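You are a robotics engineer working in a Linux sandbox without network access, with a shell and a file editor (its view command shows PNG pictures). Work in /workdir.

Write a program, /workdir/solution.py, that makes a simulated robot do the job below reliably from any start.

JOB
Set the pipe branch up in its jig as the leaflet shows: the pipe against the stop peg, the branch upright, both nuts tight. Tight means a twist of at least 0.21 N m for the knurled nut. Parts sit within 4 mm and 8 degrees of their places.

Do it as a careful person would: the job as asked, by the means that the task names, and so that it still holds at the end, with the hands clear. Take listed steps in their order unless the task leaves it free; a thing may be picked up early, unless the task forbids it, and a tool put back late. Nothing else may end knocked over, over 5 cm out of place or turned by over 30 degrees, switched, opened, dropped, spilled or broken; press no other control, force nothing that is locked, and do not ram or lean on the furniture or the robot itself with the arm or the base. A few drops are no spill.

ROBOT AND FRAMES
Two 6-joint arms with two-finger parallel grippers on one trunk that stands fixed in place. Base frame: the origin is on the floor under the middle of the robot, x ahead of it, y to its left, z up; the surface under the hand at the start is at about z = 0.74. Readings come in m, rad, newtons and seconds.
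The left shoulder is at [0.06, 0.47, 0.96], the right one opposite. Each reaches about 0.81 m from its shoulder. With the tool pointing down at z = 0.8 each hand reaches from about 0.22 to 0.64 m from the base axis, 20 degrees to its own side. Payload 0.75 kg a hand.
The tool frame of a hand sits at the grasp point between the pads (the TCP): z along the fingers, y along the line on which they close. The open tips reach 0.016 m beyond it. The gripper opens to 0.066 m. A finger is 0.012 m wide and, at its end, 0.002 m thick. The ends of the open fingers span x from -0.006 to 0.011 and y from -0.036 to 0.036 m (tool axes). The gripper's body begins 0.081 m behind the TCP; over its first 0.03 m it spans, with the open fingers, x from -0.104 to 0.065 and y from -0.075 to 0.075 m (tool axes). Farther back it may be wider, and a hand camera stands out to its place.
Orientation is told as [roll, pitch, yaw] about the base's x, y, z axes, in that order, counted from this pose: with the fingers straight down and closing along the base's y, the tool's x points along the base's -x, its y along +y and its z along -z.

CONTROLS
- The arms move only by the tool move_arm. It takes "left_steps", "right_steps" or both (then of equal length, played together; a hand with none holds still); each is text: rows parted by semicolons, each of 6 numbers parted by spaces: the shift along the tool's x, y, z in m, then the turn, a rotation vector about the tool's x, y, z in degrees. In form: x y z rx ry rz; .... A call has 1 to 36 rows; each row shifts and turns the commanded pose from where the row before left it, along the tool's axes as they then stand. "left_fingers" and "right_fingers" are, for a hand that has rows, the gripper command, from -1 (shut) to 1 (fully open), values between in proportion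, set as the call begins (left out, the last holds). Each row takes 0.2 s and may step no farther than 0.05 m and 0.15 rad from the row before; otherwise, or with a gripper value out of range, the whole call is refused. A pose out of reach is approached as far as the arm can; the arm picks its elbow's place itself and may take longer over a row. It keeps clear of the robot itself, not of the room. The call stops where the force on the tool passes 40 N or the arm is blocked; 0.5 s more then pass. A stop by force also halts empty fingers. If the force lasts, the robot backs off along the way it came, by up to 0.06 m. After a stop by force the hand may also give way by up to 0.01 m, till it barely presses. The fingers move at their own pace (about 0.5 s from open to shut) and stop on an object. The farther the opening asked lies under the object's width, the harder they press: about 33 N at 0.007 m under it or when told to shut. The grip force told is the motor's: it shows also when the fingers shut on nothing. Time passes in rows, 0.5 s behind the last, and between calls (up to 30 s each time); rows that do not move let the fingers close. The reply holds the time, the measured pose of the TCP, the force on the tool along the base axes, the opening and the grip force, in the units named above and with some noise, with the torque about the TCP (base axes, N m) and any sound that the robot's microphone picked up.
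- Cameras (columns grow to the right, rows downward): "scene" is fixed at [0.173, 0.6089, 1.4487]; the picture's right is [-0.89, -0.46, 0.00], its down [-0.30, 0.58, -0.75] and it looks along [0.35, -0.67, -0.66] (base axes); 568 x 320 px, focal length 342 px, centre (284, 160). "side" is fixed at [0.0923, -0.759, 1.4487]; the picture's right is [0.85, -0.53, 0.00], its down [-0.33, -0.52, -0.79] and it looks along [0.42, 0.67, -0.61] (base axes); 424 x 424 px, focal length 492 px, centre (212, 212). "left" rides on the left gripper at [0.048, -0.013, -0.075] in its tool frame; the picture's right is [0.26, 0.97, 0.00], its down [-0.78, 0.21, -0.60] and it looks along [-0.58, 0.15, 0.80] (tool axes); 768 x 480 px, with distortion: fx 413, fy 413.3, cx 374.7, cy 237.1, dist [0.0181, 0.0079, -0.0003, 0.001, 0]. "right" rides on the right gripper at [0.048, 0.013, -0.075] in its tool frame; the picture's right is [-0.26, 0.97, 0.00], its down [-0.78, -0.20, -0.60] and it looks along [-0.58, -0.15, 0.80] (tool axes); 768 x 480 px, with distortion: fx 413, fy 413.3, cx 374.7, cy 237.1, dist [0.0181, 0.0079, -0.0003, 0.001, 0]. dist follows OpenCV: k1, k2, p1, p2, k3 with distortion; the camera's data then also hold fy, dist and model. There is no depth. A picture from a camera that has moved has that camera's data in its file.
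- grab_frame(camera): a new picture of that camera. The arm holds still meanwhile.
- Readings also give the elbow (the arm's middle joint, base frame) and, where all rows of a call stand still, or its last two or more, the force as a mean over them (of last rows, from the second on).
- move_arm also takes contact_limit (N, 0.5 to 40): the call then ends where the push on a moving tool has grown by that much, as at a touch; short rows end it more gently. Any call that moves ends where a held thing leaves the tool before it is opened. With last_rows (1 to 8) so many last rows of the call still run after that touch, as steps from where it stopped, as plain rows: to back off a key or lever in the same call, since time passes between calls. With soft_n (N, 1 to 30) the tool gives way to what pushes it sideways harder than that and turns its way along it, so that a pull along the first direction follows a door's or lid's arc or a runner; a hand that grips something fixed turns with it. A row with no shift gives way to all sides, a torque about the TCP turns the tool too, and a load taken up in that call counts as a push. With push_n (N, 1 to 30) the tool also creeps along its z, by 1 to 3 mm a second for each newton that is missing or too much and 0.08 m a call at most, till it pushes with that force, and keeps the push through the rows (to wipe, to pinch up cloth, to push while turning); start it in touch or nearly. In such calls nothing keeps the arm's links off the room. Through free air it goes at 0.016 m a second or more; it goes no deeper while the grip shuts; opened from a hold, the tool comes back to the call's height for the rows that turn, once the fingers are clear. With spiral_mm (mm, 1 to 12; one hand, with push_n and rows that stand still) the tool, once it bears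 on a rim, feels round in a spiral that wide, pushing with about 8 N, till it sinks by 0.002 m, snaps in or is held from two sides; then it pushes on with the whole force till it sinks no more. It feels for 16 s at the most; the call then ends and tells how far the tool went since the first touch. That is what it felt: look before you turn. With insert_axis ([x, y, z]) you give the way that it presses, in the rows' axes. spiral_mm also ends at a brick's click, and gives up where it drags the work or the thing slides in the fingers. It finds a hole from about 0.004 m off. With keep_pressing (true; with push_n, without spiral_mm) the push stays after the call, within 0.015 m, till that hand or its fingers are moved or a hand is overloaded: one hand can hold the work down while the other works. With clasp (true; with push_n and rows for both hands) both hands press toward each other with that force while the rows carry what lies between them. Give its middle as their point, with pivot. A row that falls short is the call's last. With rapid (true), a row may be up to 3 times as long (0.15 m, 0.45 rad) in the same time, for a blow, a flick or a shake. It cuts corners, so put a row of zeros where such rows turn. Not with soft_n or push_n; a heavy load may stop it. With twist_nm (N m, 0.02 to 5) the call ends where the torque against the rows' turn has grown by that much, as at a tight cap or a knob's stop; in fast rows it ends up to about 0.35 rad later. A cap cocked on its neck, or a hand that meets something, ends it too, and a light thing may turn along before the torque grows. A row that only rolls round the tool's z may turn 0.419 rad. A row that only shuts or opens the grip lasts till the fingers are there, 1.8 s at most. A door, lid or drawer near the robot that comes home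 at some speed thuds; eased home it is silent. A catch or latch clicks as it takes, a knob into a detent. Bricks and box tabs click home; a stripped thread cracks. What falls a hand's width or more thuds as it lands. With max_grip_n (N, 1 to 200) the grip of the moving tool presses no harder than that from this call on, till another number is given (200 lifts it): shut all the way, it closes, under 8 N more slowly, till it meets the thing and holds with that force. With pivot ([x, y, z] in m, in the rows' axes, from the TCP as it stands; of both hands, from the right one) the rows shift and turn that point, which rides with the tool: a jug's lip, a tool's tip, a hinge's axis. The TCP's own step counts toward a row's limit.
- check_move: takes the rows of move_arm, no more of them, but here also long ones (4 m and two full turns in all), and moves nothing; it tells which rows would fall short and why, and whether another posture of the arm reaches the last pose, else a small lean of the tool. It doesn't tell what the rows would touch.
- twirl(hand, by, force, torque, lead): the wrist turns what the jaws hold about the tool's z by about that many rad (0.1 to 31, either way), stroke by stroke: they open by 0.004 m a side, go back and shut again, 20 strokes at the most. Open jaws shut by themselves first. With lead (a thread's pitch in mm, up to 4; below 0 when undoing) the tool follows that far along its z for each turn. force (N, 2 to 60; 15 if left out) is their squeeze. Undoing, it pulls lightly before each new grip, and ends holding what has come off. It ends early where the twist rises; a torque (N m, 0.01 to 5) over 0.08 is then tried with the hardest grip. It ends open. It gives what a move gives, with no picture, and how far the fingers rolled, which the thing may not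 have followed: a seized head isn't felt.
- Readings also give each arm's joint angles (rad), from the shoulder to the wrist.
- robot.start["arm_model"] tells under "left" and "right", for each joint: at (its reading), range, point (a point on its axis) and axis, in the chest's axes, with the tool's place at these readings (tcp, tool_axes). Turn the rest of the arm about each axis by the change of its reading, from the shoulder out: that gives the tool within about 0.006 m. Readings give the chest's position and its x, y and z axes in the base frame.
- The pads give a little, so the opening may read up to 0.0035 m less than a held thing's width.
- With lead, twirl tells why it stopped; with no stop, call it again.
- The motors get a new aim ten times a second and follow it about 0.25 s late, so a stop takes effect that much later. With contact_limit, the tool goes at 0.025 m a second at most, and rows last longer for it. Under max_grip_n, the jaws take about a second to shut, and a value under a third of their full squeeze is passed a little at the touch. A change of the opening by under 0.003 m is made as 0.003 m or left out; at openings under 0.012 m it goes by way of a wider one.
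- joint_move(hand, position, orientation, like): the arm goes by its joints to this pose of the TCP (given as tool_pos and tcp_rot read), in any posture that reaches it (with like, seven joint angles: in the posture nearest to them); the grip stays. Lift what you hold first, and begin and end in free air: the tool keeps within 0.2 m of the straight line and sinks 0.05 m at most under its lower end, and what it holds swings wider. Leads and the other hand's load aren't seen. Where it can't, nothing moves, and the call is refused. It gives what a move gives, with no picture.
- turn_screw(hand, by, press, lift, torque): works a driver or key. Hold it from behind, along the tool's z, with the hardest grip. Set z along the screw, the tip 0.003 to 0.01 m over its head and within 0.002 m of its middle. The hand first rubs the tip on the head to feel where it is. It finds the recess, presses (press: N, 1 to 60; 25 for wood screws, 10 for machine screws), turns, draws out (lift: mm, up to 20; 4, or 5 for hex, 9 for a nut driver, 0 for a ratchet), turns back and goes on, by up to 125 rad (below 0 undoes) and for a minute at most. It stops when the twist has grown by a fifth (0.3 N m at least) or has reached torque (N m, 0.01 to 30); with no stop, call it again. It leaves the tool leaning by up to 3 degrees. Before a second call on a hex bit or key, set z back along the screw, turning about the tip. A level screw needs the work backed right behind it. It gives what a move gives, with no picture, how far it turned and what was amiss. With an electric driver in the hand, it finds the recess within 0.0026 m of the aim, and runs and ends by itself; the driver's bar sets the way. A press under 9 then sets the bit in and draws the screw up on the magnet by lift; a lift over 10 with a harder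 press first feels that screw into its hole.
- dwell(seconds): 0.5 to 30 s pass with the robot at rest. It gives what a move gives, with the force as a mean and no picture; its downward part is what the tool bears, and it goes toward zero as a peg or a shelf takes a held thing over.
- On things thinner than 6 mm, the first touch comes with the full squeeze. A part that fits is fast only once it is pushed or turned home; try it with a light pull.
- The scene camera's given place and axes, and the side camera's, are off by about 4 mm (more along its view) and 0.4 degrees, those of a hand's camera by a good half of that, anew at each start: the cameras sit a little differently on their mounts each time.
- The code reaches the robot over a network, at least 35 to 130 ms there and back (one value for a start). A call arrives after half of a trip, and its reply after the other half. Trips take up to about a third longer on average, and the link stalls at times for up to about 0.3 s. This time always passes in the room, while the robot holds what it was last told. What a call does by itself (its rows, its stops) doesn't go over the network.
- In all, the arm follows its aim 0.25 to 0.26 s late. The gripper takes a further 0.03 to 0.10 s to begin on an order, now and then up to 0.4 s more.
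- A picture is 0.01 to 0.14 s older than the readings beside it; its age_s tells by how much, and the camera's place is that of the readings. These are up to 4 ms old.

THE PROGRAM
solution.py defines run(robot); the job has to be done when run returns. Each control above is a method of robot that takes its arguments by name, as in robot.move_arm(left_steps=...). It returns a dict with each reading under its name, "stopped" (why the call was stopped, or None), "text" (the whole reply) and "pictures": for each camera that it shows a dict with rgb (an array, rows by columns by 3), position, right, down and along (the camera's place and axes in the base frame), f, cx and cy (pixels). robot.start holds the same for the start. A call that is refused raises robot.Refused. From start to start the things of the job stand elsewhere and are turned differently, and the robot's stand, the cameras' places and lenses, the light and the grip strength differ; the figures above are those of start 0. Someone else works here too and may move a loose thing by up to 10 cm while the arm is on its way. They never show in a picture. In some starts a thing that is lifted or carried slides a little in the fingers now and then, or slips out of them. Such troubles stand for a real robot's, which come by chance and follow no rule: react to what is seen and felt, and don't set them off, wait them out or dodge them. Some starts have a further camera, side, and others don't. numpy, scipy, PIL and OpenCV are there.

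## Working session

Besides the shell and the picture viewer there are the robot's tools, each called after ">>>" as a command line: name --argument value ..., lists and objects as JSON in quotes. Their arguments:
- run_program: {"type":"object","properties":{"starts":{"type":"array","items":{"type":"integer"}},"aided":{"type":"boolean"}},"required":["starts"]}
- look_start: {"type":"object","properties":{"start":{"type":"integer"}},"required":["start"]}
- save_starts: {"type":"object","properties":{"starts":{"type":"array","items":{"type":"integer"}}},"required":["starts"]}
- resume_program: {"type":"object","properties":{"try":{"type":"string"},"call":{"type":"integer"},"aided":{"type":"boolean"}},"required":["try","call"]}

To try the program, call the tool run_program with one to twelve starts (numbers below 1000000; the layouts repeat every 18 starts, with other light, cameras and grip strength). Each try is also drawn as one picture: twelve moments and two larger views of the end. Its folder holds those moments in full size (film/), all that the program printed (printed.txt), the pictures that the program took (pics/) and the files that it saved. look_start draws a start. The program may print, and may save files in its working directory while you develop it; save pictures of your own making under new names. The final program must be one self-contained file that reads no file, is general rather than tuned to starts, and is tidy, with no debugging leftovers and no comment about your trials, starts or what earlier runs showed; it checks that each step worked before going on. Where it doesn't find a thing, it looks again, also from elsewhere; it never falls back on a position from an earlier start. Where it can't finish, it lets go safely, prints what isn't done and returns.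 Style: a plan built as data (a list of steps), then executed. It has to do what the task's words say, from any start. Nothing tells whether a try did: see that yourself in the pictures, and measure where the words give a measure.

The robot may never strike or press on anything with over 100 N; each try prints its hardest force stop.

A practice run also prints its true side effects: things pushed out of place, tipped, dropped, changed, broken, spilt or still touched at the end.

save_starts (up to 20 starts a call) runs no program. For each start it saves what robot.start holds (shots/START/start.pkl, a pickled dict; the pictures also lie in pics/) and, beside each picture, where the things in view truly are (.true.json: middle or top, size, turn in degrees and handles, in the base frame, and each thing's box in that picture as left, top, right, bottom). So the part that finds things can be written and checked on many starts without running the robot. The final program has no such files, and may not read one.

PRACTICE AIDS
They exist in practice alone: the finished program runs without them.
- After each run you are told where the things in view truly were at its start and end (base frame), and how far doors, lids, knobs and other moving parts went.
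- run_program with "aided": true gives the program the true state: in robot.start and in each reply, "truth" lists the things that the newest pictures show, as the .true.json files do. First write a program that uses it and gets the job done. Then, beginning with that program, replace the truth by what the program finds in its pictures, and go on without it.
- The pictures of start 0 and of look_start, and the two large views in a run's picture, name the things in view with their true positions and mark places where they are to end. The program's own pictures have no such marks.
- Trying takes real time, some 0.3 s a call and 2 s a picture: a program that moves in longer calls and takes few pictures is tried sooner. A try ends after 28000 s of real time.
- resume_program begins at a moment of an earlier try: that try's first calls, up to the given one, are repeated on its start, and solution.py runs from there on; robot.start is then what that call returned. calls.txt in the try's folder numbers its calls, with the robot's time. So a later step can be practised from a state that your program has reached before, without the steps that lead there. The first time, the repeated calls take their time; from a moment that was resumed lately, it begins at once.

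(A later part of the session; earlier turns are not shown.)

```bash
cd /workdir && cat src/80_work* src/90_run* && cat dev/dbg.py dev/s.sh dev/l.sh dev/mk.py dev/ov.py
```

```text
# ---------------------------------------------------------------- handling parts

# The spiral along which the hand's command feels for a hole.
FEELING = np.array([(k > 0) * (1.4 + 0.14 * k) * MM * carry(rot_z(k * 55 * DEG), (1, 0, 0)) for k in range(24)])


@dataclass
class Step:
    """One part of the leaflet: its place on the jig or on an earlier part, and how it goes there."""
    name: str
    kind: Kind
    place: np.ndarray
    entry: float            # from how far above its place it is guided, in mm
    on: str = None
    landing: tuple = (0, 0, 0)      # where it is set down, in mm from its place
    finish: str = None      # what is done with it there before the hand lets go
    sweep: int = 0


class Fitter(Bench):
    """Takes parts from the table to their places."""

    def __init__(self, robot):
        super().__init__(robot)
        self.parts = {}

    def seat(self, step):
        return (self.parts[step.on].at if step.on else np.eye(4)) @ step.place

    # planning

    def resting_places(self, part, around):
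        """Halts at which a part can be put down to take it by another grip or with the other hand."""
        kind, ground = part.kind, around.plus(self.jig)
        spots = table_grid(FRONT, 0.02).reshape(-1, 2)
        free = cv2.distanceTransform((ground.heights < 4 * MM).astype(np.uint8), cv2.DIST_L2, 5) * CELL
        room = np.minimum(free[Ground.cells(spots)], 0.09)
        middle = carry(self.base.value, (0.36, 0, 0))[:2]
        halts = []
        for wanted in (middle, middle + (-0.04, -0.12), middle + (-0.04, 0.12)):
            spot = spots[(np.linalg.norm(spots - wanted, axis=1) - 3 * room).argmin()]
            for number, rest in enumerate(kind.rests):
                centred = shift(*-carry(rest, kind.shape.middle)[:2]) @ rest
                turned = 1 if kind.round and lean(rest) % np.pi < 0.1 else 12
                for at in shift(*spot) @ turns(turned) @ centred:
                    if ground.depth(carry(at, kind.shape.skin), 15 * MM) < 2 * MM:
                        halts.append(Halt(at, self.jig, around, cost=0.5 + 2 * (number > 0)))
        return halts

    def plan(self, part, step, views, shunned):
        """The next transfer on a part's way to its place, and whether it ends there."""
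        near = Ground.of_views(views, self.bodies() + [part.body], top=0.06)
        around = self.clutter.without(part.body).plus(near)
        start = Halt(part.at, self.jig, around)
        end = Halt(self.seat(step), self.jig, self.clutter.without(part.body), step.entry * MM + 0.02, step.sweep)
        transfer = first_transfer(self.arms, part.kind, start, end, shunned=shunned)
        if transfer is None or transfer.cost > TRANSFER + 2:
            transfer = first_transfer(self.arms, part.kind, start, end, self.resting_places(part, around), shunned)
        if transfer is None:
            raise Trouble(f"no hand can take the {step.name} to its place")
        return transfer, transfer.halt is end

    # picking up

    def pick(self, part, transfer):
        arm, grip = transfer.arm, transfer.grip
        self.travel(arm, part.at @ grip @ shift(z=-STAND_OFF), opening_for(transfer.width))
        for back in (0.03, None):
            self.belief.fade(part.guess, 1, lying_doubt(part.kind, part.at, 0.2))
            if not self.look(arm, part)[0].good:
                part.lost = True
                raise Trouble(f"the {part.kind.name} is no longer where it was")
            if back:
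                arm.glide(part.at @ grip @ shift(z=-back))
        hand = part.at @ grip
        if not arm.creep(hand, PINCH[:3, 3], -hand[:3, 2], 1.1 * MM):
            raise Trouble(f"something is in the way of the {arm.name} hand")
        slip = step_of(inverse(arm.hand @ PINCH) @ hand @ PINCH) * [1, 0, 1, 0, 1, 0]
        arm.set_fingers(0)
        arm.width = transfer.width
        if not arm.gripping:
            raise Trouble(f"the fingers did not close on the {part.kind.name}")
        self.clutter = self.clutter.without(part.body)
        held = PINCH @ nudge(slip) @ inverse(grip @ PINCH)
        self.belief.reset(part.guess, held, doubt([1.2, 0.4, 1.2], [1.5, 2.5, 1.5], inverse(held) @ PINCH))
        part.holder, arm.load = arm, part
        arm.glide(shift(z=0.045) @ arm.hand, pace=0.01)
        self.look_at_load(arm)

    def look_at_load(self, arm, *others):
        """Learns anew how the part sits in the fingers, where it may have slid."""
        part = arm.load
        pinch = inverse(part.guess.value) @ PINCH
        self.belief.fade(part.guess, 1, doubt([0.5, 0.1, 0.5], [0.3, 1, 0.3], pinch))
        if not self.look(arm, *others, part)[-1].good:
            self.belief.fade(part.guess, 1, doubt([4, 0.3, 4], [2, 10, 2], pinch))
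            if not self.look(arm, part)[0].good or not arm.gripping:
                raise Trouble(f"the {part.kind.name} is not to be seen in the fingers")

    # putting down

    def bring(self, arm, goal, entry, base=()):
        """Brings the load to just above where it begins to engage; goal() is the pose at which it is to end."""
        part = arm.load

        def hand(height):
            return shift(z=entry + height) @ goal() @ inverse(part.guess.value)

        self.travel(arm, hand(0.026))
        for height in (0.01, 0.003):
            self.look_at_load(arm, *base)
            if not arm.creep(hand(height), part.guess.value[:3, 3], within=(0.4 * MM + 0.08 * height)):
                raise Trouble(f"the {part.kind.name} met something on its way down")

    def sink(self, arm, goal, entry):
        """Lowers the load till it bears, and feels round where it hangs; tells how far above its goal it ends."""
        shifts, felt = 5, 0
        for _ in range(80):
            way = (goal - arm.load.at)[:3, 3]
            height, aside = -way[2], way * [1, 1, 0]
            guided = height < entry - 2.5 * MM
            if not arm.gripping or height < -6 * MM:
                break
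            if guided and felt > 0:
                arm.inch(-FEELING[felt])
                felt = -1
            elif arm.force[2] < (FIRM if guided else LIGHT):
                arm.inch(-4 * MM * UP if guided else 0.7 * aside * (felt == 0) - 2 * MM * UP)
            elif height < 1.5 * MM or felt == len(FEELING) - 1:
                break
            elif guided:
                if shifts <= -4:
                    break
                shifts = min(shifts, 0) - 1
                arm.stir((1 - shifts) * MM)
            elif shifts > 0 and np.linalg.norm(aside) > 0.5 * MM:
                shifts -= 1
                arm.inch(aside)
            else:
                shifts, felt = min(shifts, 0), max(felt, 0) + 1
                arm.inch(FEELING[felt] - FEELING[felt - 1])
        return arm.load.at[2, 3] - goal[2, 3]

    def unload(self, arm):
        part = arm.load
        if part:
            self.belief.reset(part.guess, part.at, doubt(1.2, 2))
            part.holder = arm.load = None

    def let_go(self, arm):
        """Eases the push, opens the fingers and backs off."""
        arm.inch(max(-arm.lag[2] - 4 * MM, 0) * UP)
        self.unload(arm)
        arm.set_fingers(opening_for(arm.width))
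        arm.glide(arm.hand @ shift(z=-0.03), pace=0.006)
        arm.glide(shift(z=0.01) @ arm.hand @ shift(z=-0.03))

    def set_down(self, arm, goal):
        part = arm.load
        self.bring(arm, lambda: goal, 0)
        self.sink(arm, goal, 0)
        self.let_go(arm)
        self.clutter = self.clutter.plus(Ground.of_bodies([part.body]))

    def insert(self, part, step, transfer):
        arm, twin = transfer.arm, inverse(self.seat(step)) @ transfer.goal
        base = [self.parts[step.on]] if step.on else []

        def goal():
            return at_mm(*step.landing) @ self.seat(step) @ twin

        for _ in range(3):
            self.bring(arm, goal, step.entry * MM, base)
            self.sink(arm, goal(), step.entry * MM)
            self.look_at_load(arm)
            height = part.at[2, 3] - self.seat(step)[2, 3]
            if height < 2.5 * MM:
                break
            arm.glide(shift(z=step.entry * MM + 0.02 - height) @ arm.hand, pace=0.004)
        else:
            raise Trouble(f"the {step.name} does not go into its place")
        if step.finish:
            getattr(self, step.finish)(arm, step)
        self.let_go(arm)

    def slide(self, arm, step):
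        """Slides the load from its landing towards its place till it stops there."""
        way, stalled = -unit(np.array(step.landing, float)), 0
        for _ in range(20):
            before = arm.load.at[:3, 3]
            arm.inch(1.2 * MM * way)
            stalled = stalled + 1 if (arm.load.at[:3, 3] - before) @ way < 0.3 * MM else 0
            ahead = (self.seat(step) - arm.load.at)[:3, 3] @ way
            if ahead < -3 * MM or (stalled >= 2 and ahead < 1 * MM):
                return

    def sits(self, part, step):
        """Looks whether a part is in its place."""
        if not self.look(self.active, part)[0].good:
            views = self.study(self.seat(step)[:3, 3], 0.24)
            if not self.identify(part, views, self.seat(step)):
                part.lost = True
                return False
        distance, angle = part.kind.misfit(part.at, self.seat(step))
        return distance < 3 * MM and angle < 6 * DEG

    def recover(self, origin):
        """Frees the working hand after trouble; what it still holds goes back to where it was picked up."""
        arm = self.active
        arm.set_fingers(None)
        if arm.load and arm.gripping:
            arm.glide(shift(z=0.03) @ arm.hand, pace=0.006)
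            self.set_down(arm, origin)
        else:
            if arm.load:
                arm.load.lost = True
            self.let_go(arm)

    def do(self, step):
        part = self.parts[step.name] = Part(step.kind, self.belief)
        shunned = []
        for _ in range(8):
            transfer, final = self.plan(part, step, self.find(part), shunned)
            origin = part.at
            try:
                self.pick(part, transfer)
                if not final:
                    self.set_down(transfer.arm, transfer.goal)
                    continue
                self.insert(part, step, transfer)
            except Trouble:
                shunned.append(origin @ transfer.grip)
                self.recover(origin)
                continue
            if self.sits(part, step):
                self.fitted.append(part)
                self.jig = Ground.of_bodies(self.bodies())
                return
        raise Trouble(f"the {step.name} is not in its place")


# ---------------------------------------------------------------- the leaflet

PLAN = [
    Step("right vee block", VEE, at_mm(0, -DOWEL_Y, PLATE_TOP), 15),
    Step("left vee block", VEE, at_mm(0, DOWEL_Y, PLATE_TOP), 15),
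    Step("stop peg", PEG, at_mm(0, PEG_Y, PLATE_TOP - 14), 14),
    Step("pipe", PIPE, at_mm(0, -0.5, PIPE_AXIS) @ rot_z(90 * DEG), 2, landing=(0, 5, 0), finish="slide"),
    Step("saddle", SADDLE, at_mm(z=-SADDLE_AXIS), 9, on="pipe"),
    Step("right strap", STRAP, at_mm(STUD_X - 2.5, -STUD_Y, HEEL_TOP), STUD_TOP - HEEL_TOP),
    Step("left strap", STRAP, at_mm(STUD_X - 2.5, STUD_Y, HEEL_TOP), STUD_TOP - HEEL_TOP),
    Step("branch pipe", BRANCH, at_mm(z=16.5), 13, on="saddle"),
    Step("flange", FLANGE, at_mm(z=48), 12, on="branch pipe"),
]


def run(robot):
    fitter = Fitter(robot)
    for arm in fitter.arms:
        arm.settle()
        fitter.park(arm)
    fitter.survey()
    for step in PLAN:
        fitter.do(step)
# ---- development harness: logging, checkpoints, resume
import pickle, sys, time, types, traceback, os, io, builtins
np.set_printoptions(precision=1, suppress=True, linewidth=200)
class D: n = 0; t = 0; log = None; marks = []; truth = []; depth = 0; fitter = None; t0 = time.time(); reply = None
def L(*a):
    if D.log is None: D.log = open('log.txt', 'w')
    builtins.print(f'{D.n:4d} {D.t:6.1f}', ' ' * D.depth, *a, file=D.log, flush=True)
def print(*a): L('PRINT', *a); builtins.print(*a)
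class Rob:
    def __init__(s, r): s.r = r; s.start = r.start; s.Refused = r.Refused
    def __getattr__(s, name):
        f = getattr(s.r, name)
        def call(**k):
            D.n += 1
            out = f(**k); D.t = out.get('time', D.t); D.reply = out
            if name == 'grab_frame': D.truth = out.get('truth') or []; out['pictures'][k['camera']]['n'] = D.n
            if out.get('stopped'): L('STOPPED', out['stopped'])
            if 'sound' in out.get('text', ''): L('SOUND', [l for l in out['text'].splitlines() if 'sound' in l])
            return out
        return call
def P(a): return f'{a[:3,3]*1e3} h{heading(a)/DEG:.1f} l{lean(a)/DEG:.1f}'
def H(a): return f'{carry(a,PINCH[:3,3])*1e3} tilt{180-lean(a)/DEG:.0f} roll{np.arcsin(a[2,1])/DEG:.0f}'
def wrapm(cls, name, after=None, before=None):
    f = getattr(cls, name)
    def g(self, *a, **k):
        if before:
            m = before(self, *a, **k)
            if m: L(m)
        D.depth += 1
        try: out = f(self, *a, **k)
        except Trouble as e: L(f'!! {name}: {e}'); raise
        finally: D.depth -= 1
        if after:
            m = after(self, out, *a, **k)
            if m: L(m)
        return out
    setattr(cls, name, g)
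_vi = View.__init__
def vi(self, arm, data): _vi(self, arm, data); self.n = data.get('n')
View.__init__ = vi
def mark(view, shape, f, label, screens=()):
    back = inverse(view.camera)
    px = trace(view.picture, shape, f.at, [(o, back @ a) for o, a in screens]).pixels
    D.marks.append((view.n, view.arm.name, label, f.support, f.count, px.astype(np.float32), f.at, view.camera, view.opening, view.arm.mount.value))
    return f'[{view.n}] {label} {f.support:.2f}({f.count}) step {f.step[:3]*1e3} {f.step[3:]/DEG}'
wrapm(View, 'check_jig', lambda v, f, screens=(), tries=1: mark(v, JIG, f, 'jig', screens))
def cp(v, f, part, screens=(), tries=1):
    sd = np.sqrt(np.diag(v.arm.belief.cov[part.guess.index, part.guess.index]))
    return mark(v, part.kind.shape, f, part.kind.name, screens) + f' -> {P(part.at)} sd {sd[:3]*1e3} {sd[3:]/DEG}'
wrapm(View, 'check_part', cp)
wrapm(View, 'check_mount', lambda v, f: None if f.good else f'mount {f.support:.2f}')
wrapm(View, 'discover_jig', lambda v, f: f'discover {f}')
def A(arm): return f'{H(arm.hand)} lag {arm.lag*1e3} F {arm.force} w {arm.opening*1e3:.1f}'
wrapm(Arm, 'inch', lambda a, o, way, *r: f'inch {way*1e3} -> {A(a)}')
wrapm(Arm, 'stir', lambda a, o, r: f'stir {r*1e3:.1f} -> {A(a)}')
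wrapm(Arm, 'glide', lambda a, o, *g, **k: f'glide to {H(g[-1])} -> {A(a)}')
wrapm(Arm, 'set_fingers', lambda a, o, w: f'fingers {w} -> {A(a)}')
wrapm(Arm, 'creep', lambda a, o, g, *r, **k: f'crept {o}', lambda a, g, *r, **k: f'creep to {H(g)}')
wrapm(Bench, 'go', lambda b, o, arm, g, *r: f'go {arm.name} {H(g)} -> {A(arm)} q {arm.joints/DEG}')
wrapm(Bench, 'inspect', lambda b, o, part, lead: f'inspected {bool(o)} {P(part.at)} ' + T(part), lambda b, part, lead: f'inspect {part.kind.name} {P(lead)}')
wrapm(Bench, 'survey', lambda b, o, *r: f'surveyed base {P(inverse(b.base.value))} offs {[a.offsets.value/DEG for a in b.arms]}', lambda b, *r: 'survey')
wrapm(Fitter, 'plan', lambda b, o, *r: f'PLAN {o[0].arm.name} final {o[1]} cost {o[0].cost:.1f} w {o[0].width*1e3:.0f} pick {H(r[0].at@o[0].grip)} put {H(o[0].goal@o[0].grip)} goal {P(o[0].goal)}')
for _n in ('pick', 'bring', 'let_go', 'set_down', 'insert', 'recover', 'slide'):
    wrapm(Fitter, _n, None, lambda b, *r, _n=_n, **k: _n.upper())
wrapm(Fitter, 'sink', lambda b, o, *r: f'SUNK {o*1e3:.1f}', lambda b, *r: 'SINK')
wrapm(Fitter, 'look_at_load', lambda b, o, arm, *r: f'load {P(arm.load.at)} ' + T(arm.load))
wrapm(Fitter, 'sits', lambda b, o, part, step: f'SITS {o} {P(part.at)} ' + T(part))
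OX = {0:(0,0),1:(5,0),2:(5,5),3:(5,5),4:(5,10),5:(5,10),6:(5,5),7:(0,0),8:(5,5),9:(5,5),10:(5,5),11:(5,5),12:(0,5),13:(0,0),14:(0,0),15:(0,-5),16:(0,0),17:(0,10)}
def T(part):
    if not D.truth: return ''
    o = inverse(D.fitter.base.value)[:3, 3]
    origin = np.array([0.471 + 0.05 * round((o[0] - 0.471) / 0.05), -0.06 + 0.05 * round((o[1] + 0.06) / 0.05), 0.74])
    mid = carry(part.at, part.kind.shape.middle)
    t = min(D.truth, key=lambda t: np.linalg.norm(t['centre'] - origin - mid))
    return f"| truth {t['name']} {(t['centre']-origin)*1e3} err {(mid-t['centre']+origin)*1e3} yaw {t['yaw']} tilt {t['tilt']}"
KINDS = {k.name: k for k in (VEE, PEG, PIPE, SADDLE, STRAP, NUT, BRANCH, FLANGE)}
class Pk(pickle.Pickler):
    def persistent_id(s, o):
        if isinstance(o, Rob): return 'robot'
        if isinstance(o, Kind): return o.name
    def reducer_override(s, o):
        if isinstance(o, Picture):
            d = {k: v for k, v in o.__dict__.items() if k not in ('slopes', 'colours', 'rgb', 'open_view')}
            return repic, (d, cv2.imencode('.png', o.rgb)[1], cv2.imencode('.png', o.open_view)[1])
        return NotImplemented
def repic(d, rgb, ov):
    p = Picture(dict(rgb=cv2.imdecode(rgb, -1), f=1, cx=0, cy=0, right=[1,0,0], down=[0,1,0], along=[0,0,1], position=[0,0,0]))
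    p.__dict__.update(d); p.open_view = cv2.imdecode(ov, -1); return p
class Unpk(pickle.Unpickler):
    def persistent_load(s, k): return s.robot if k == 'robot' else KINDS[k]
    def find_class(s, m, n): return globals()[n] if n in globals() and not m.startswith(('numpy', 'builtins', 'scipy')) else super().find_class(m, n)
D.leads = []
_send = Arm.send
def send(self, path, fingers=None, **o):
    before = self.joints.copy(); out = _send(self, path, fingers, **o)
    D.leads.append((D.n, self.name, sys._getframe(2).f_code.co_name, before, np.array(path), self.joints.copy(), self.command, self.force, self.moment, self.load.kind.name if self.load else None))
    return out
Arm.send = send
wrapm(Arm, 'settle', lambda a, o: f'settle -> {A(a)}')
def checkpoint(fitter, k):
    pickle.dump(D.leads, open('leads.pkl', 'wb'))
    m = types.ModuleType(__name__); m.__dict__.update(globals()); sys.modules[__name__] = m
    with open(f'state{k}.pkl', 'wb') as f: Pk(f).dump((fitter, k, D.n))
    pickle.dump(D.marks, open('marks.pkl', 'wb'))
def restore(path, robot):
    u = Unpk(open(path, 'rb')); u.robot = robot; return u.load()
RESUME = None; UPTO = 99; EXTRA = None
_do = Fitter.do
class Enough(BaseException): pass
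def do(self, step):
    k = [s.name for s in PLAN].index(step.name)
    if k >= UPTO: raise Enough
    D.fitter = self; checkpoint(self, k)
    L(f'===== STEP {k} {step.name} (real {time.time()-D.t0:.0f} s, cpu {time.process_time():.0f} s)')
    _do(self, step)
Fitter.do = do
_run = run
def run(robot):
    robot = Rob(robot)
    try:
        if RESUME:
            fitter, k, D.n = restore(RESUME, robot); D.fitter = fitter
            if EXTRA: EXTRA(fitter)
            else:
                for step in PLAN[k:]: fitter.do(step)
        else: _run(robot)
        L('END')
    except Enough: L('ENOUGH'); checkpoint(D.fitter, UPTO)
    except Exception as e:
        L('CRASH', traceback.format_exc()); builtins.print('crash', repr(e))
    pickle.dump(D.marks, open('marks.pkl', 'wb')); pickle.dump(D.leads, open('leads.pkl', 'wb'))
    L(f'real {time.time()-D.t0:.0f} s, cpu {time.process_time():.0f} s')
#!/bin/bash
# s.sh RUNGLOB [first step] : key lines of logs
for d in /workdir/runs/$1*; do echo "#### $(basename $d)"; sed -n "/STEP ${2:-}/,\$p" $d/log.txt | grep -E 'STEP|PLAN|!!|SUNK|SITS|CRASH|SOUND|inspected False|PRINT|Error|END|ENOUGH|survey$|stir|NUT' | sed -E 's/ +/ /g; s/\[ /[/g; s/^ ?([0-9]+) [0-9.]+ /\1 /; s/ goal .*//; s/ \(real.*//; s/===== //; s/\| truth [a-z ]*/T/; s/ err \[[^]]*\]//; s/; the commanded.*//' | awk '{if($2=="!!"){if($1==p)next;p=$1} print}' | cut -c1-130; tail -1 $d/log.txt; done
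#!/bin/bash
# l.sh RUN from to [width]
awk -v a=$2 -v b=$3 '$1>=a && $1<=b' /workdir/runs/$1*/log.txt | sed -E 's/ +/ /g; s/\[ /[/g; s/ \]/]/g; s/^ ?([0-9]+) [0-9.]+ /\1 /; s/ sd \[[^]]*\] \[[^]]*\]//' | grep -v 'jig 0.00(0)' | cut -c1-${4:-150}
#!/usr/bin/env python
"""mk.py [extra files or NAME=VALUE ...]: builds solution.py from src plus extra dev files / settings"""
import sys,glob
code=''.join(open(f).read() for f in sorted(glob.glob('/workdir/src/*.py')))
for f in sys.argv[1:]: code+='\n\n'+(f if '=' in f else open(f).read())+'\n'
open('/workdir/solution.py','w').write(code)
compile(code,'solution.py','exec')
print(len(code.splitlines()),'lines')
"""ov.py RUN n1 n2 ... : overlays of fits on pictures -> v/a.png ; option -z zooms on the last fit"""
import sys,pickle,glob,cv2,numpy as np
a=sys.argv[1:];z='-z' in a;raw='-r' in a;a=[x for x in a if x[0]!='-']
d=glob.glob(f'/workdir/runs/{a[0]}*')[0];M=pickle.load(open(d+'/marks.pkl','rb'))
ims=[]
G=[int(l.split()[0]) for l in open(d+'/calls.txt') if 'grab_frame' in l]
F=sorted([f for f in glob.glob(d+'/pics/*.png') if '/000_' not in f],key=lambda f:int(f.split('/')[-1].split('_')[0]))
FILE=dict(zip(G[::-1],F[::-1]))
for n in map(int,a[1:]):
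    im=cv2.imread(FILE[n]);last={}
    for m in M:
        if m[0]==n: last[m[2]]=m
    x0=y0=0;s=1.0;w,h=768,480
    if z and last:
        ms=[m for m in last.values() if len(m[5])]
        c=(ms[-1][5].min(0)+ms[-1][5].max(0))/2 if ms else np.array([384,240]);s=2.0;w,h=384,240
        x0=int(np.clip(c[0]-w/2,0,768-w));y0=int(np.clip(c[1]-h/2,0,480-h))
    im=cv2.resize(im[y0:y0+h,x0:x0+w],None,fx=s,fy=s,interpolation=cv2.INTER_CUBIC)
    im=(255*(im/255.)**.65).astype(np.uint8)
    for k,m in enumerate(last.values()):
        col=[(0,255,255),(0,255,0),(255,0,255),(255,255,0)][k%4]
        if not raw:
            for u,v in m[5]: cv2.circle(im,(int(((u-x0+.5)*s-.5)*16),int(((v-y0+.5)*s-.5)*16)),12,col,-1,cv2.LINE_AA,4)
        cv2.putText(im,f'{m[2]} {m[3]:.2f}({m[4]})',(60,16+16*k),0,.5,col,1)
    cv2.putText(im,str(n),(3,16),0,.55,(255,255,255),1);ims.append(im)
c=1 if len(ims)==1 else 2 if len(ims)<=6 else 3
while len(ims)%c: ims.append(ims[0]*0)
o=np.vstack([np.hstack(ims[i:i+c]) for i in range(0,len(ims),c)])
if c==3: o=cv2.resize(o,None,fx=2/3,fy=2/3,interpolation=cv2.INTER_AREA)
cv2.imwrite('/workdir/v/a.png',o)
```

```bash
cd /workdir && ls runs | tail -30 && ls runs/024_start0 && dev/l.sh 024_start0 0 70 170 | head -80
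```

```text
013_start4
013_start5
013_start6
013_start7
013_start8
013_start9
014_start12
014_start13
014_start14
014_start15
014_start16
014_start17
015_start3
015_start4
016_start3
016_start4
017_start3
018_start3
019_start2
020_start2
021_start0
021_start2
021_start8
022_start0
022_start2
022_start8
023_start2
024_start0
024_start2
024_start8
calls.txt
film
film.png
leads.pkl
log.txt
marks.pkl
pics
printed.txt
solution.py
state0.pkl
1 settle -> [-221.9 -195.4 373.9] tilt1 roll-0 lag [-2.3 -2.9 9.2] F [1.3 2.1 1.6] w 66.0
2 go right [-243. -450. 350.5] tilt0 roll0 -> [-247.1 -450. 354.] tilt1 roll0 lag [-1.8 -0.3 3.9] F [2.8 0.5 2.1] w 66.0 q [-0.1 -31.1 110.4 0.1 99.3 -0.4]
3 settle -> [-223.8 99.8 326.9] tilt1 roll1 lag [-0.9 2. 12.6] F [-0.5 2. -2.3] w 66.0
4 go left [-243. 490. 350.5] tilt0 roll0 -> [-247.6 489. 354.6] tilt1 roll-0 lag [-1.6 1.6 3.2] F [2.5 -1. 3.1] w 66.0 q [0.3 -31.1 110.3 0. 99.5 0.2]
4 survey
5 go right [-171.4 -170.5 333.7] tilt16 roll0 -> [-171.5 -171.4 334.6] tilt15 roll-0 lag [-0.9 1.9 4.1] F [-3.8 -4.7 -2.4] w 66.0 q [45.5 18. 62.7 1.1 114.7 4.1]
7 go right [-237. -41.4 321.6] tilt4 roll0 -> [-237.2 -43.3 322.] tilt4 roll-0 lag [-0.1 3.6 4.6] F [-2.1 -5.8 -2.7] w 66.0 q [63.4 24.6 53.4 0.1 106.1 3.2]
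9 go right [-78.7 -65.2 296.5] tilt8 roll0 -> [-79.4 -66.4 293.9] tilt8 roll-0 lag [3.5 1.2 8.3] F [-4.1 -5.1 -2.5] w 66.0 q [47. 31.2 48. -0.6 93. 3.]
11 go right [-9.9 -212. 306.4] tilt4 roll0 -> [-10.6 -211.2 304.9] tilt4 roll0 lag [-3.8 -4. 22.6] F [7.3 4.1 1.7] w 66.0 q [29.1 25.7 54.8 -0.1 95.5 3.4]
13 go right [13.3 -378.9 326.9] tilt8 roll0 -> [13.2 -377.8 328.3] tilt8 roll0 lag [-0.1 -1.6 3.9] F [-8.3 -0.9 -4.6] w 66.0 q [8.8 30.3 43. 0.5 114.5 3.3]
15 go right [-76.6 -402.3 333.1] tilt20 roll0 -> [-76.7 -400.8 334.4] tilt20 roll-0 lag [-7. -2.7 14.4] F [7.1 1.8 0.6] w 66.0 q [7. 16.5 65.9 1.4 117.2 4.3]
17 go right [-225.9 -332.8 333.1] tilt20 roll0 -> [-227.4 -333.7 335.5] tilt19 roll0 lag [-3.8 -0.6 7.3] F [4.2 2.7 2.4] w 66.0 q [27.1 -8.8 97.5 1.9 110.2 5.3]
18 discover True
18 [6] jig 0.50(551) step [1.6 -0.9 0.8] [0. -0.1 0.1]
18 [8] jig 0.12(546) step [1.4 0.1 2.] [-0. -0.2 -0.1]
18 [10] jig 0.06(445) step [5.5 -13.4 1.2] [-1.2 -0.3 0.2]
18 [12] jig 0.07(183) step [0.2 4.6 1.7] [0.4 0.1 -0.2]
18 [14] jig 0.07(124) step [10.4 -0.4 -1.2] [-0.2 -0.6 -0.1]
18 [18] jig 0.19(339) step [-2. 10.1 2.3] [0.8 0.2 0.]
19 go right [-249.5 -386.2 353.8] tilt0 roll-0 -> [-253.9 -385.6 358.] tilt1 roll-0 lag [-1.5 -0.2 3.1] F [3.7 0.5 2.3] w 66.0 q [1.6 -31.1 110.1 3. 98.5 9.8]
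20 go left [-117.1 262.9 332.8] tilt16 roll0 -> [-118.6 264.3 332.2] tilt16 roll0 lag [0.6 -1.8 4.8] F [-4.5 4.6 -3.2] w 66.0 q [45.8 18.5 62.7 1. 114.8 4.1]
22 go left [-195.3 140. 325.4] tilt4 roll0 -> [-196.1 139.1 325.1] tilt4 roll0 lag [1.3 -0.4 5.2] F [-2.6 5.4 -2.] w 66.0 q [63.9 25.8 51.1 -0.1 107.1 3.7]
24 go left [-35.1 149.7 300.5] tilt8 roll0 -> [-35.5 149.5 299.7] tilt8 roll0 lag [2.6 0.1 7.] F [-4.7 5.1 -2.] w 66.0 q [47.2 32.5 45. -0.7 94.9 3.1]
26 go left [47.3 289.6 309.6] tilt4 roll0 -> [47.9 288.3 309.7] tilt4 roll-0 lag [-5.9 4.7 21.7] F [7.7 -4.5 1.4] w 66.0 q [29.3 26.7 52.4 -0.3 96.9 3.2]
28 go left [86.2 453.7 329.1] tilt8 roll0 -> [86.5 453. 328.] tilt8 roll0 lag [-0.8 0.9 6.2] F [-7.9 1.2 -3.8] w 66.0 q [9.1 31.1 41.7 0.1 115.1 3.3]
30 go left [-0.8 485.2 334.9] tilt20 roll0 -> [-0.7 485.4 335.9] tilt20 roll0 lag [-7.2 1.4 15.2] F [6.5 -0.5 1.5] w 66.0 q [7.1 17.1 64.8 1.1 117.9 4.4]
32 go left [-156.2 429.1 335.1] tilt20 roll0 -> [-156.6 430.9 338.4] tilt19 roll-0 lag [-4.5 0.3 6.8] F [4.6 -1.9 2.1] w 66.0 q [27.4 -8.3 96.5 1.6 110.7 5.5]
33 discover True
33 [21] jig 0.58(476) step [1.7 -0.5 0.5] [-0. -0.2 -0.]
33 [23] jig 0.17(456) step [4. 4.5 -2.3] [0.6 -0. 0.3]
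33 [25] jig 0.09(474) step [-8. -6.6 2.6] [-0.7 0.7 -0.2]
33 [27] jig 0.16(212) step [1. -18. 9.1] [-1.3 -0.1 -0.3]
33 [33] jig 0.36(34) step [-0.6 -0.2 -0.] [-0. 0. -0.]
33 [6] jig 0.51(549) step [-4.3 -1.2 -0.5] [-0. 0.2 -0.1]
33 [8] jig 0.10(546) step [1.3 1. 2.4] [0.1 -0.2 0.1]
33 [10] jig 0.05(443) step [3.5 -6.7 -0.1] [-0.6 -0.3 0.]
33 [12] jig 0.08(223) step [-0.9 -5.8 -2.] [-0.5 -0.2 0.1]
33 [14] jig 0.08(156) step [-2.9 -1.2 0.6] [0. 0.1 0.1]
33 [16] jig 0.05(50) step [-1.9 -0.4 -0.3] [0. 0.1 0.]
33 [18] jig 0.18(340) step [2.8 7.8 2.8] [0.8 -0. -0.]
33 [21] jig 0.58(474) step [0.1 -2.6 0.7] [-0.4 0.1 0.1]
33 [23] jig 0.17(454) step [4.3 5.1 -2.6] [0.7 -0.1 0.3]
33 [25] jig 0.08(480) step [-5.3 -6.6 0.8] [-0.7 0.4 -0.2]
33 [27] jig 0.13(222) step [4.9 2.7 -0.3] [0.1 -0.5 0.2]
33 [33] jig 0.35(35) step [-0.2 0.1 -0.2] [0. 0. 0.]
33 surveyed base [469.2 -67.6 732.] h3.8 l0.8 offs [array([-1.2, 0.7, 0.1, -3. , 1.1, -8.1]), array([2.3, 1.3, 0.1, -0.7, 0.3, 6.7])]
33 ===== STEP 0 right vee block (real 40 s, cpu 9 s)
33 inspect vee block [109.7 -345.4 0.] h86.9 l0.0
34 go left [-178.6 546.6 363.] tilt1 roll1 -> [-182.3 545.9 366.8] tilt2 roll1 lag [-2.8 1.8 3.2] F [4.5 -0.4 3.3] w 66.0 q [-2. -32.2 110.1 0.7 99.1 -6.6]
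35 go right [60.5 -294.3 165.4] tilt8 roll0 -> [58.3 -295.1 167.2] tilt8 roll0 lag [6.1 0.9 4.6] F [-5.6 -1.1 0.6] w 66.0 q [16.7 28.3 77.2 -3.7 67.9 58.4]
37 go right [44.8 -374.1 165.4] tilt8 roll0 -> [43.6 -374.1 164.2] tilt8 roll-0 lag [2.1 -0.8 22.5] F [6.2 1.1 -1.] w 66.0 q [3.8 23.6 85.3 7.3 63.1 -28.1]
38 [38] jig 0.06(38) step [2.6 3.6 2.3] [0.3 0.1 -0.1]
38 [36] vee block 0.49(243) step [-22. -4.4 0.4] [-0.3 1.8 -6.] -> [115.3 -355.3 -0.2] h80.7 l0.9
38 [38] vee block 0.16(272) step [-0.3 -0.1 -3.7] [0. -0. 0.1] -> [115.3 -355.3 -0.2] h80.7 l0.9
38 [36] vee block 0.50(240) step [7.3 -1.9 -1.] [-0. 1.3 -1.6] -> [114.8 -359.4 -0.3] h80.7 l1.2
38 [38] vee block 0.17(274) step [1.1 0.4 -3.3] [0. -0.2 0.1] -> [114.8 -359.4 -0.3] h80.7 l1.2
38 [36] vee block 0.47(243) step [9.4 -3.8 -0.6] [-0. 1.3 -13.] -> [114.1 -362.1 -0.2] h80.7 l1.2
38 [38] vee block 0.17(274) step [1. 0.6 -3.] [0. -0.2 0.1] -> [114.1 -362.1 -0.2] h80.7 l1.2
38 inspected False [114.1 -362.1 -0.2] h80.7 l1.2 | truth vee block [132. -344. 17.] err [-17.9 -17.7 -0.2] yaw 170.0 tilt 0
38 survey
39 go right [-145.2 -113.5 337.9] tilt16 roll0 -> [-144.9 -115. 336.6] tilt16 roll0 lag [-4.8 -2.4 21.7] F [0.2 0.3 -2.] w 66.0 q [46.5 19.6 60.1 3.6 114.8 11.]
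41 go right [-202.6 20.2 329.4] tilt4 roll0 -> [-202.4 19. 329.3] tilt4 roll-0 lag [-0.7 2.5 5.1] F [-2.5 -6.1 -2.] w 66.0 q [64.2 27.1 48.1 3. 107.7 10.5]
43 go right [-45.8 -12.9 306.3] tilt8 roll0 -> [-47.8 -12. 306.5] tilt8 roll-0 lag [4.1 -0.6 6.1] F [-4.6 -5.4 -2.1] w 66.0 q [48.3 34.5 40.2 2. 96.5 10.4]
45 go right [14.3 -163.6 313.9] tilt4 roll0 -> [12.1 -162.9 312.] tilt4 roll-0 lag [-2.6 -5.1 23.3] F [6.7 3.8 2.8] w 66.0 q [30.7 27.5 50.6 1.7 96.9 11.1]
47 go right [27.3 -331.4 330.9] tilt8 roll0 -> [26.3 -332.2 330.8] tilt8 roll0 lag [0.4 0.3 4.9] F [-7.8 -1.5 -3.4] w 66.0 q [10.3 31.8 39.7 2.5 115. 10.6]
49 go right [-63.8 -349.1 335.3] tilt20 roll0 -> [-64.9 -349. 335.8] tilt20 roll0 lag [-6.4 -1.6 16.] F [5.7 2.2 2.4] w 66.0 q [8.7 17.3 64.1 3.5 116.8 11.7]
51 go right [-208.7 -270.9 335.] tilt20 roll0 -> [-210. -270.6 336.9] tilt19 roll0 lag [-4.6 -1.8 7.8] F [4.2 1.9 1.6] w 66.0 q [29.1 -7.4 95.5 4.4 109.6 13.3]
52 [40] jig 0.54(537) step [0. 0.9 0.5] [0.1 -0.1 -0.1]
52 [42] jig 0.13(531) step [6.2 0.8 3.] [0.3 -0.6 -0.2]
52 [44] jig 0.05(445) step [4. -5.4 0.] [-0.5 -0.3 -0.1]
52 [46] jig 0.09(387) step [2.4 -3.5 -1.6] [-0.3 -0.3 -0.]
52 [48] jig 0.16(154) step [-3.3 -6.6 -4.5] [-0.5 0.1 -0.]
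52 [50] jig 0.09(133) step [1.7 0.5 0.8] [0.1 -0.1 -0.]
52 [52] jig 0.15(320) step [2.7 3. 4.5] [0.3 -0.3 0.1]
53 go right [-235.4 -391.7 350.8] tilt1 roll1 -> [-238.9 -391.3 354.1] tilt2 roll1 lag [-2.5 -1.4 4.4] F [2.3 0.5 3.4] w 66.0 q [1.4 -31.2 109.7 2.4 97.9 7.5]
54 go left [-121.9 267.4 345.5] tilt16 roll0 -> [-122.3 268.8 344.3] tilt16 roll-0 lag [-0.5 -1.8 6.2] F [-3.2 3.8 -4.] w 66.0 q [41.9 16.7 62.8 2.7 114.6 -2.8]
56 go left [-195.8 141.8 331.5] tilt4 roll0 -> [-195.7 142.3 331.8] tilt4 roll0 lag [0.2 -2.3 4.9] F [-3.5 5. -2.9] w 66.0 q [60.2 22.5 54.1 1.7 105. -3.2]
58 go left [-36.2 156.1 308.7] tilt8 roll0 -> [-36.5 157.4 308.] tilt8 roll0 lag [3.1 -1.2 7.1] F [-6.6 5.3 -2.7] w 66.0 q [43.8 29.7 47.5 1.1 93. -3.7]
60 go left [41.9 298.4 322.] tilt4 roll0 -> [41.1 297.3 320.3] tilt4 roll0 lag [-4.8 5.5 22.2] F [7.6 -2.6 3.2] w 66.0 q [25.9 25.2 52.8 1.5 96.5 -3.1]
62 go left [75.9 463.9 345.1] tilt8 roll0 -> [75.6 464.2 345.5] tilt8 roll-0 lag [-0.3 -0. 5.] F [-7.7 0.9 -4.2] w 66.0 q [5.4 31.3 38.6 2.1 116.8 -3.4]
```

View /workdir/start0/pics/000_scene.png

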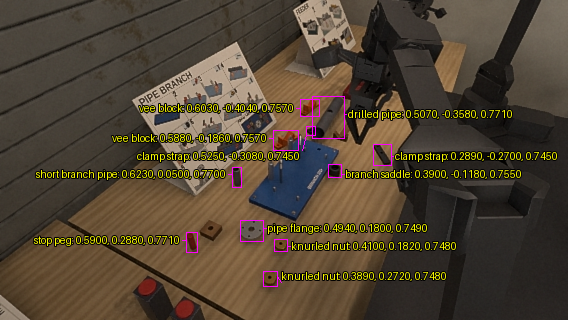

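```bash
cd /workdir && export OMP_NUM_THREADS=1 && python dev/ov.py 024_start0 6 8 21 23
```

```text
(no output)
```

View /workdir/v/a.png

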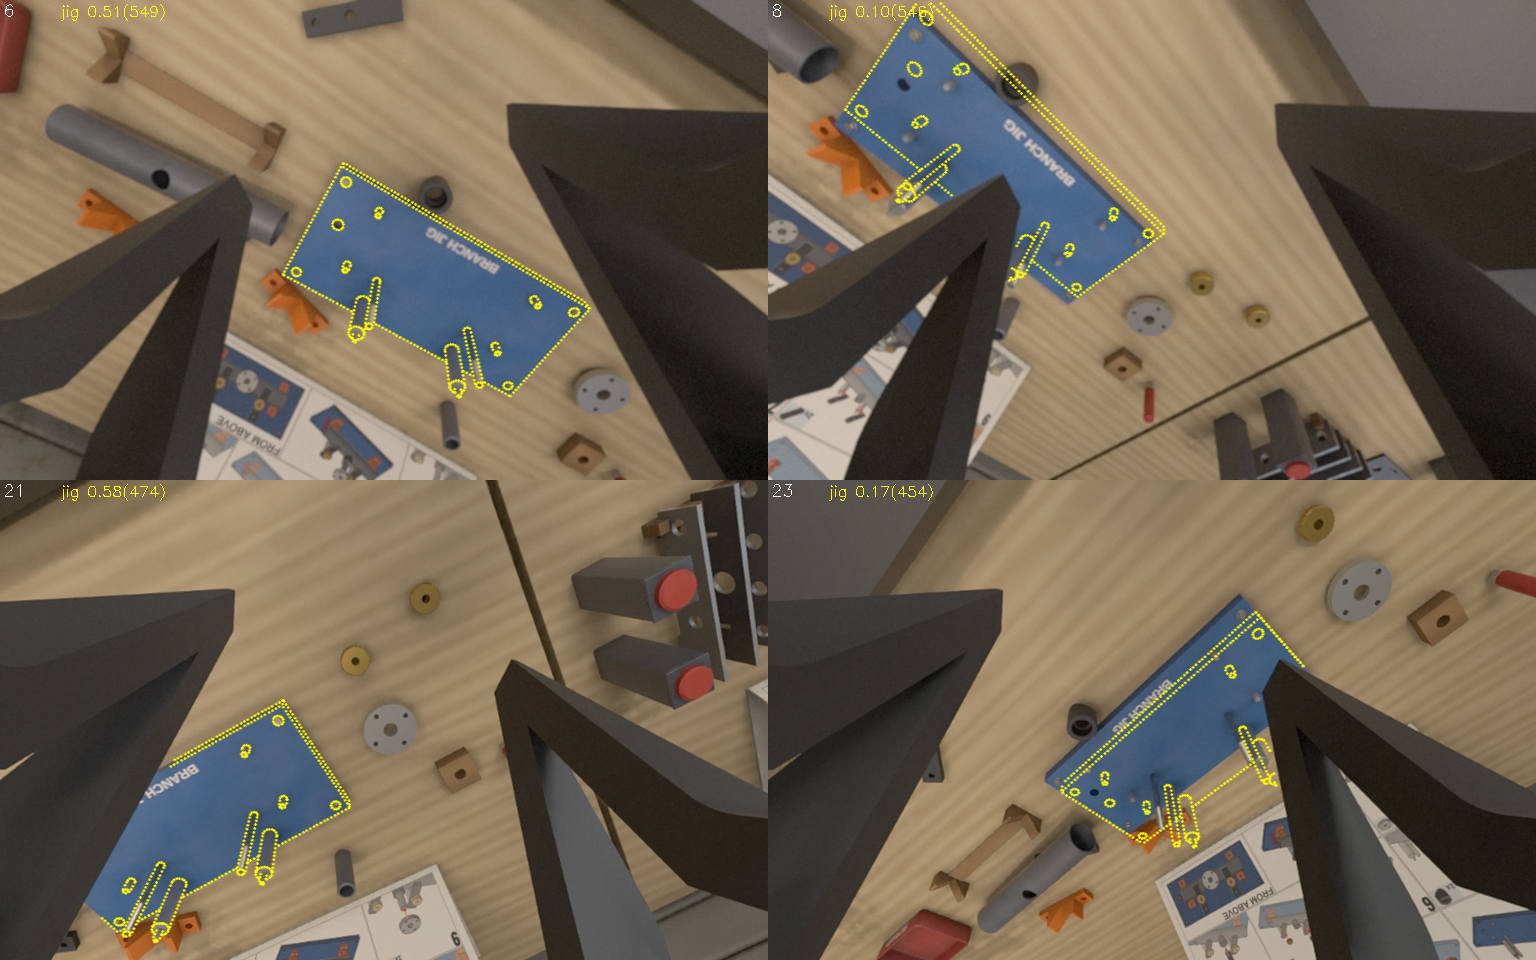

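```bash
cd /workdir && cat dev/sv.py dev/t1.py dev/lib.py; head -c 1200 runs/024_start0/calls.txt; ls runs/024_start0/pics | head; cat runs/024_start0/pics/$(ls runs/024_start0/pics | grep json | sed -n 8p) | head -40
```

```text
from lib import *
def slog(n): return pickle.load(open(f'/workdir/runs/{"013" if n<12 else "014"}_start{n}/log.pkl','rb'))
def sstart(n): return pickle.load(open(f'/workdir/shots/{n}/start.pkl','rb'))
def truths(n):
    out={}
    for l in slog(n):
        for t in l[3] or []: out[(t['name'],tuple(t['centre']))]=t
    return list(out.values())
OX={0:(0,0),1:(5,0),2:(5,5),3:(5,5),4:(5,10),5:(5,10),6:(5,5),7:(0,0),8:(5,5),9:(5,5),10:(5,5),11:(5,5),12:(0,5),13:(0,0),14:(0,0),15:(0,-5),16:(0,0),17:(0,10)}
def b2w(n): return shift(-0.4685-OX[n%18][0]/100,0.06-OX[n%18][1]/100,-0.74)
NAMES={'vee block':'vee','clamp strap':'strap','drilled pipe':'pipe','stop peg':'peg','branch saddle':'saddle','short branch pipe':'branch','pipe flange':'flange','knurled nut':'nut'}
def tpose(t,n):
    k=NAMES[t['name']];c=np.array(t['centre'])
    if k!='pipe': c[2]=t['foot_top_z'][0]
    return k,b2w(n)@shift(*c)@rot_z((t['yaw']+(90 if k in('vee','strap') else 0))*DEG)
def tparts(n):
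    o=[]
    for t in truths(n):
        if t['name'] in NAMES:
            k,p=tpose(t,n)
            if not any(k==k2 and np.linalg.norm(p[:3,3]-p2[:3,3])<.01 for k2,p2 in o): o.append((k,p))
    return o
from sv import *
def rays(pic,px):
    n=cv2.undistortPoints(np.asarray(px,np.float64).reshape(-1,1,2),np.array([[pic.focal[0],0,pic.centre[0]],[0,pic.focal[1],pic.centre[1]],[0,0,1]]),pic.dist).reshape(-1,2)
    return np.c_[n,np.ones(len(n))]
def onplane(v,px,z):
    r=rays(v.picture,px)@v.camera[:3,:3].T;o=v.camera[:3,3]
    return o+r*((z-o[2])/np.minimum(r[:,2],-1e-3))[:,None]
def evidence(views,masks,P):
    s=np.zeros(P.shape[:-1]);n=s+0.3
    for v,m in zip(views,masks):
        px=v.picture.project(carry(inverse(v.camera),P)).astype(np.float32)
        s+=cv2.remap(m*v.picture.open_view,px,None,cv2.INTER_NEAREST);n+=cv2.remap(v.picture.open_view,px,None,cv2.INTER_NEAREST)
    return s/n,n
def planar(h,pts):
    c,s=np.cos(h[:,2:]),np.sin(h[:,2:])
    return np.stack([h[:,:1]+c*pts[:,0]-s*pts[:,1],h[:,1:2]+s*pts[:,0]+c*pts[:,1],0*c+pts[:,2]],-1)
def locate(v):
    rgb=v.picture.rgb.astype(np.float32)+4
    blue=(rgb[...,2]>1.6*rgb[...,0]).astype(np.float32)
    pts=np.array([(x,y,PLATE_TOP) for x in np.linspace(-52,80,10) for y in np.linspace(-149,149,20)])*MM
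    rng=np.random.default_rng(0)
    def score(h):
        e,n=evidence([v],[blue],planar(h,pts));return (2*e*n-(n-0.3)).mean(1)
    h=rng.uniform(-1,1,(3000,3))*[.13,.16,.2]
    for w in (1,.5,.3,.15,.08):
        best=h[np.argsort(-score(h))[:10]]
        h=np.vstack([best,np.repeat(best,30,0)+w*rng.normal(size=(300,3))*[.015,.015,.08]])
    return best[0],score(best[:1])[0]
def calib(n,verbose=False):
    class R: start=sstart(n)
    b=Belief();base=b.add(shift(-0.49, 0.03, -0.74), doubt([50,60,3],[.3,.3,2]))
    arms={h:Arm(R,h,b,base) for h in('left','right')}
    views=[View(arms[l[0]],l[2]) for l in slog(n)]
    out=[]
    for v in views: v.resume();v.check_mount()
    for k in (9,3):
        v=views[k];v.resume()
        h,s=locate(v)
        links=v.links(np.eye(4));back=inverse(v.camera)
        f=fit(v.picture,[(JIG,np.eye(4))],back,b.spread(links),start=np.r_[h[:2],0,0,0,h[2]])
        out.append('%d:%.2f/%.2f'%(k,s,f.support))
        if f.support>0.4: v.learn(links,f)
    for k in (11,5,10,4,8,2,7,1,6,0):
        v=views[k];v.resume();f=v.check_jig(tries=3);out.append('%.2f(%d)'%(f.support,f.count))
    for v in views:
        v.resume();f=v.check_jig() 
    print(n,' '.join(out),(inverse(base.value)[:3,3]*1000).round(0),round(heading(base.value)/DEG,1),[(a.offsets.value/DEG).round(1) for a in arms.values()] if verbose else '')
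    return b,base,arms,views
if __name__=='__main__':
    t=time.time()
    for n in range(18):
        b,base,arms,views=calib(n)
        pickle.dump((base.value,[v.camera for v in views]),open(f'/tmp/cal{n}.pkl','wb'))
    print(time.time()-t)
import glob,pickle,json,sys,time
def load(upto='99'):
    code=''.join(open(f).read() for f in sorted(glob.glob('/workdir/src/*.py')) if f.split('/')[-1][:2]<=upto)
    open('/workdir/dev/built.py','w').write(code)
load()
sys.path.insert(0,'/workdir/dev')
from built import *
from mont import mont,zoom
np.set_printoptions(precision=2,suppress=True,linewidth=200)
def draw(pic,items,box=None,s=2,gamma=0.7):
    """items: list of (pixels,color)"""
    x0,y0,x1,y1=box or (0,0,*pic.size)
    x0=max(0,int(x0));y0=max(0,int(y0));x1=int(x1);y1=int(y1)
    c=cv2.resize(pic.rgb[y0:y1,x0:x1],None,fx=s,fy=s,interpolation=cv2.INTER_CUBIC)
    c=(255*(c/255.)**gamma).astype(np.uint8).copy()
    for px,col in items:
        for u,v in px:
            cv2.circle(c,(int(((u-x0+.5)*s-.5)*16),int(((v-y0+.5)*s-.5)*16)),int(16*(0.6 if s<3 else 1)),col,-1,cv2.LINE_AA,4)
    return c
def hmap(h,top=0.12):
    im=cv2.applyColorMap(np.clip(np.sqrt(h/top)*255,0,255).astype(np.uint8),cv2.COLORMAP_JET)[::-1,::-1,::-1].copy()
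    im[h[::-1,::-1]==0]=0
    return im
1 3.6 s joint_move
2 6.2 s move_arm
3 7.0 s joint_move
4 10.6 s move_arm
5 13.4 s move_arm
6 13.5 s grab_frame
7 15.4 s move_arm
8 15.4 s grab_frame
9 17.5 s move_arm
10 17.6 s grab_frame
11 19.6 s move_arm
12 19.7 s grab_frame
13 21.7 s move_arm
14 21.8 s grab_frame
15 23.4 s move_arm
16 23.5 s grab_frame
17 25.6 s move_arm
18 25.7 s grab_frame
19 29.2 s move_arm
20 32.0 s move_arm
21 32.1 s grab_frame
22 34.0 s move_arm
23 34.1 s grab_frame
24 36.1 s move_arm
25 36.2 s grab_frame
26 38.2 s move_arm
27 38.3 s grab_frame
28 40.3 s move_arm
29 40.4 s grab_frame
30 42.0 s move_arm
31 42.1 s grab_frame
32 44.2 s move_arm
33 44.2 s grab_frame
34 49.5 s move_arm
35 53.3 s move_arm
36 53.4 s grab_frame
37 56.5 s move_arm
38 56.5 s grab_frame
39 60.4 s move_arm
40 60.5 s grab_frame
41 62.5 s move_arm
42 62.6 s grab_frame
43 64.6 s move_arm
44 64.7 s grab_frame
45 66.7 s move_arm
46 66.8 s grab_frame
47 68.8 s move_arm
48 68.9 s grab_frame
49 70.6 s move_arm
50 70.7 s grab_frame
51 72.7 s move_arm
52 72.8 s grab_frame
53 75.3 s move_arm
54 78.1 s move_arm
55 78.2 s grab_frame
56 80.0 s move_arm
57 80.1 s grab_frame
58 82.1 s move_arm
59 82.2 s grab_frame
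60 84.2 s move_arm
61 84.3 s grab_f000_left.json
000_left.png
000_right.json
000_right.png
000_scene.json
000_scene.png
000_side.json
000_side.png
008_right.json
008_right.png
{"position": [0.4389, -0.2421, 1.126], "right": [-0.1873, 0.982, 0.0212], "down": [0.7504, 0.1291, 0.6483], "along": [0.6339, 0.1374, -0.7611], "f": 413.0, "cx": 374.7, "cy": 237.1, "fy": 413.3, "dist": [0.0181, 0.0079, -0.0003, 0.001, 0], "model": "radial", "age_s": 0.022}
```

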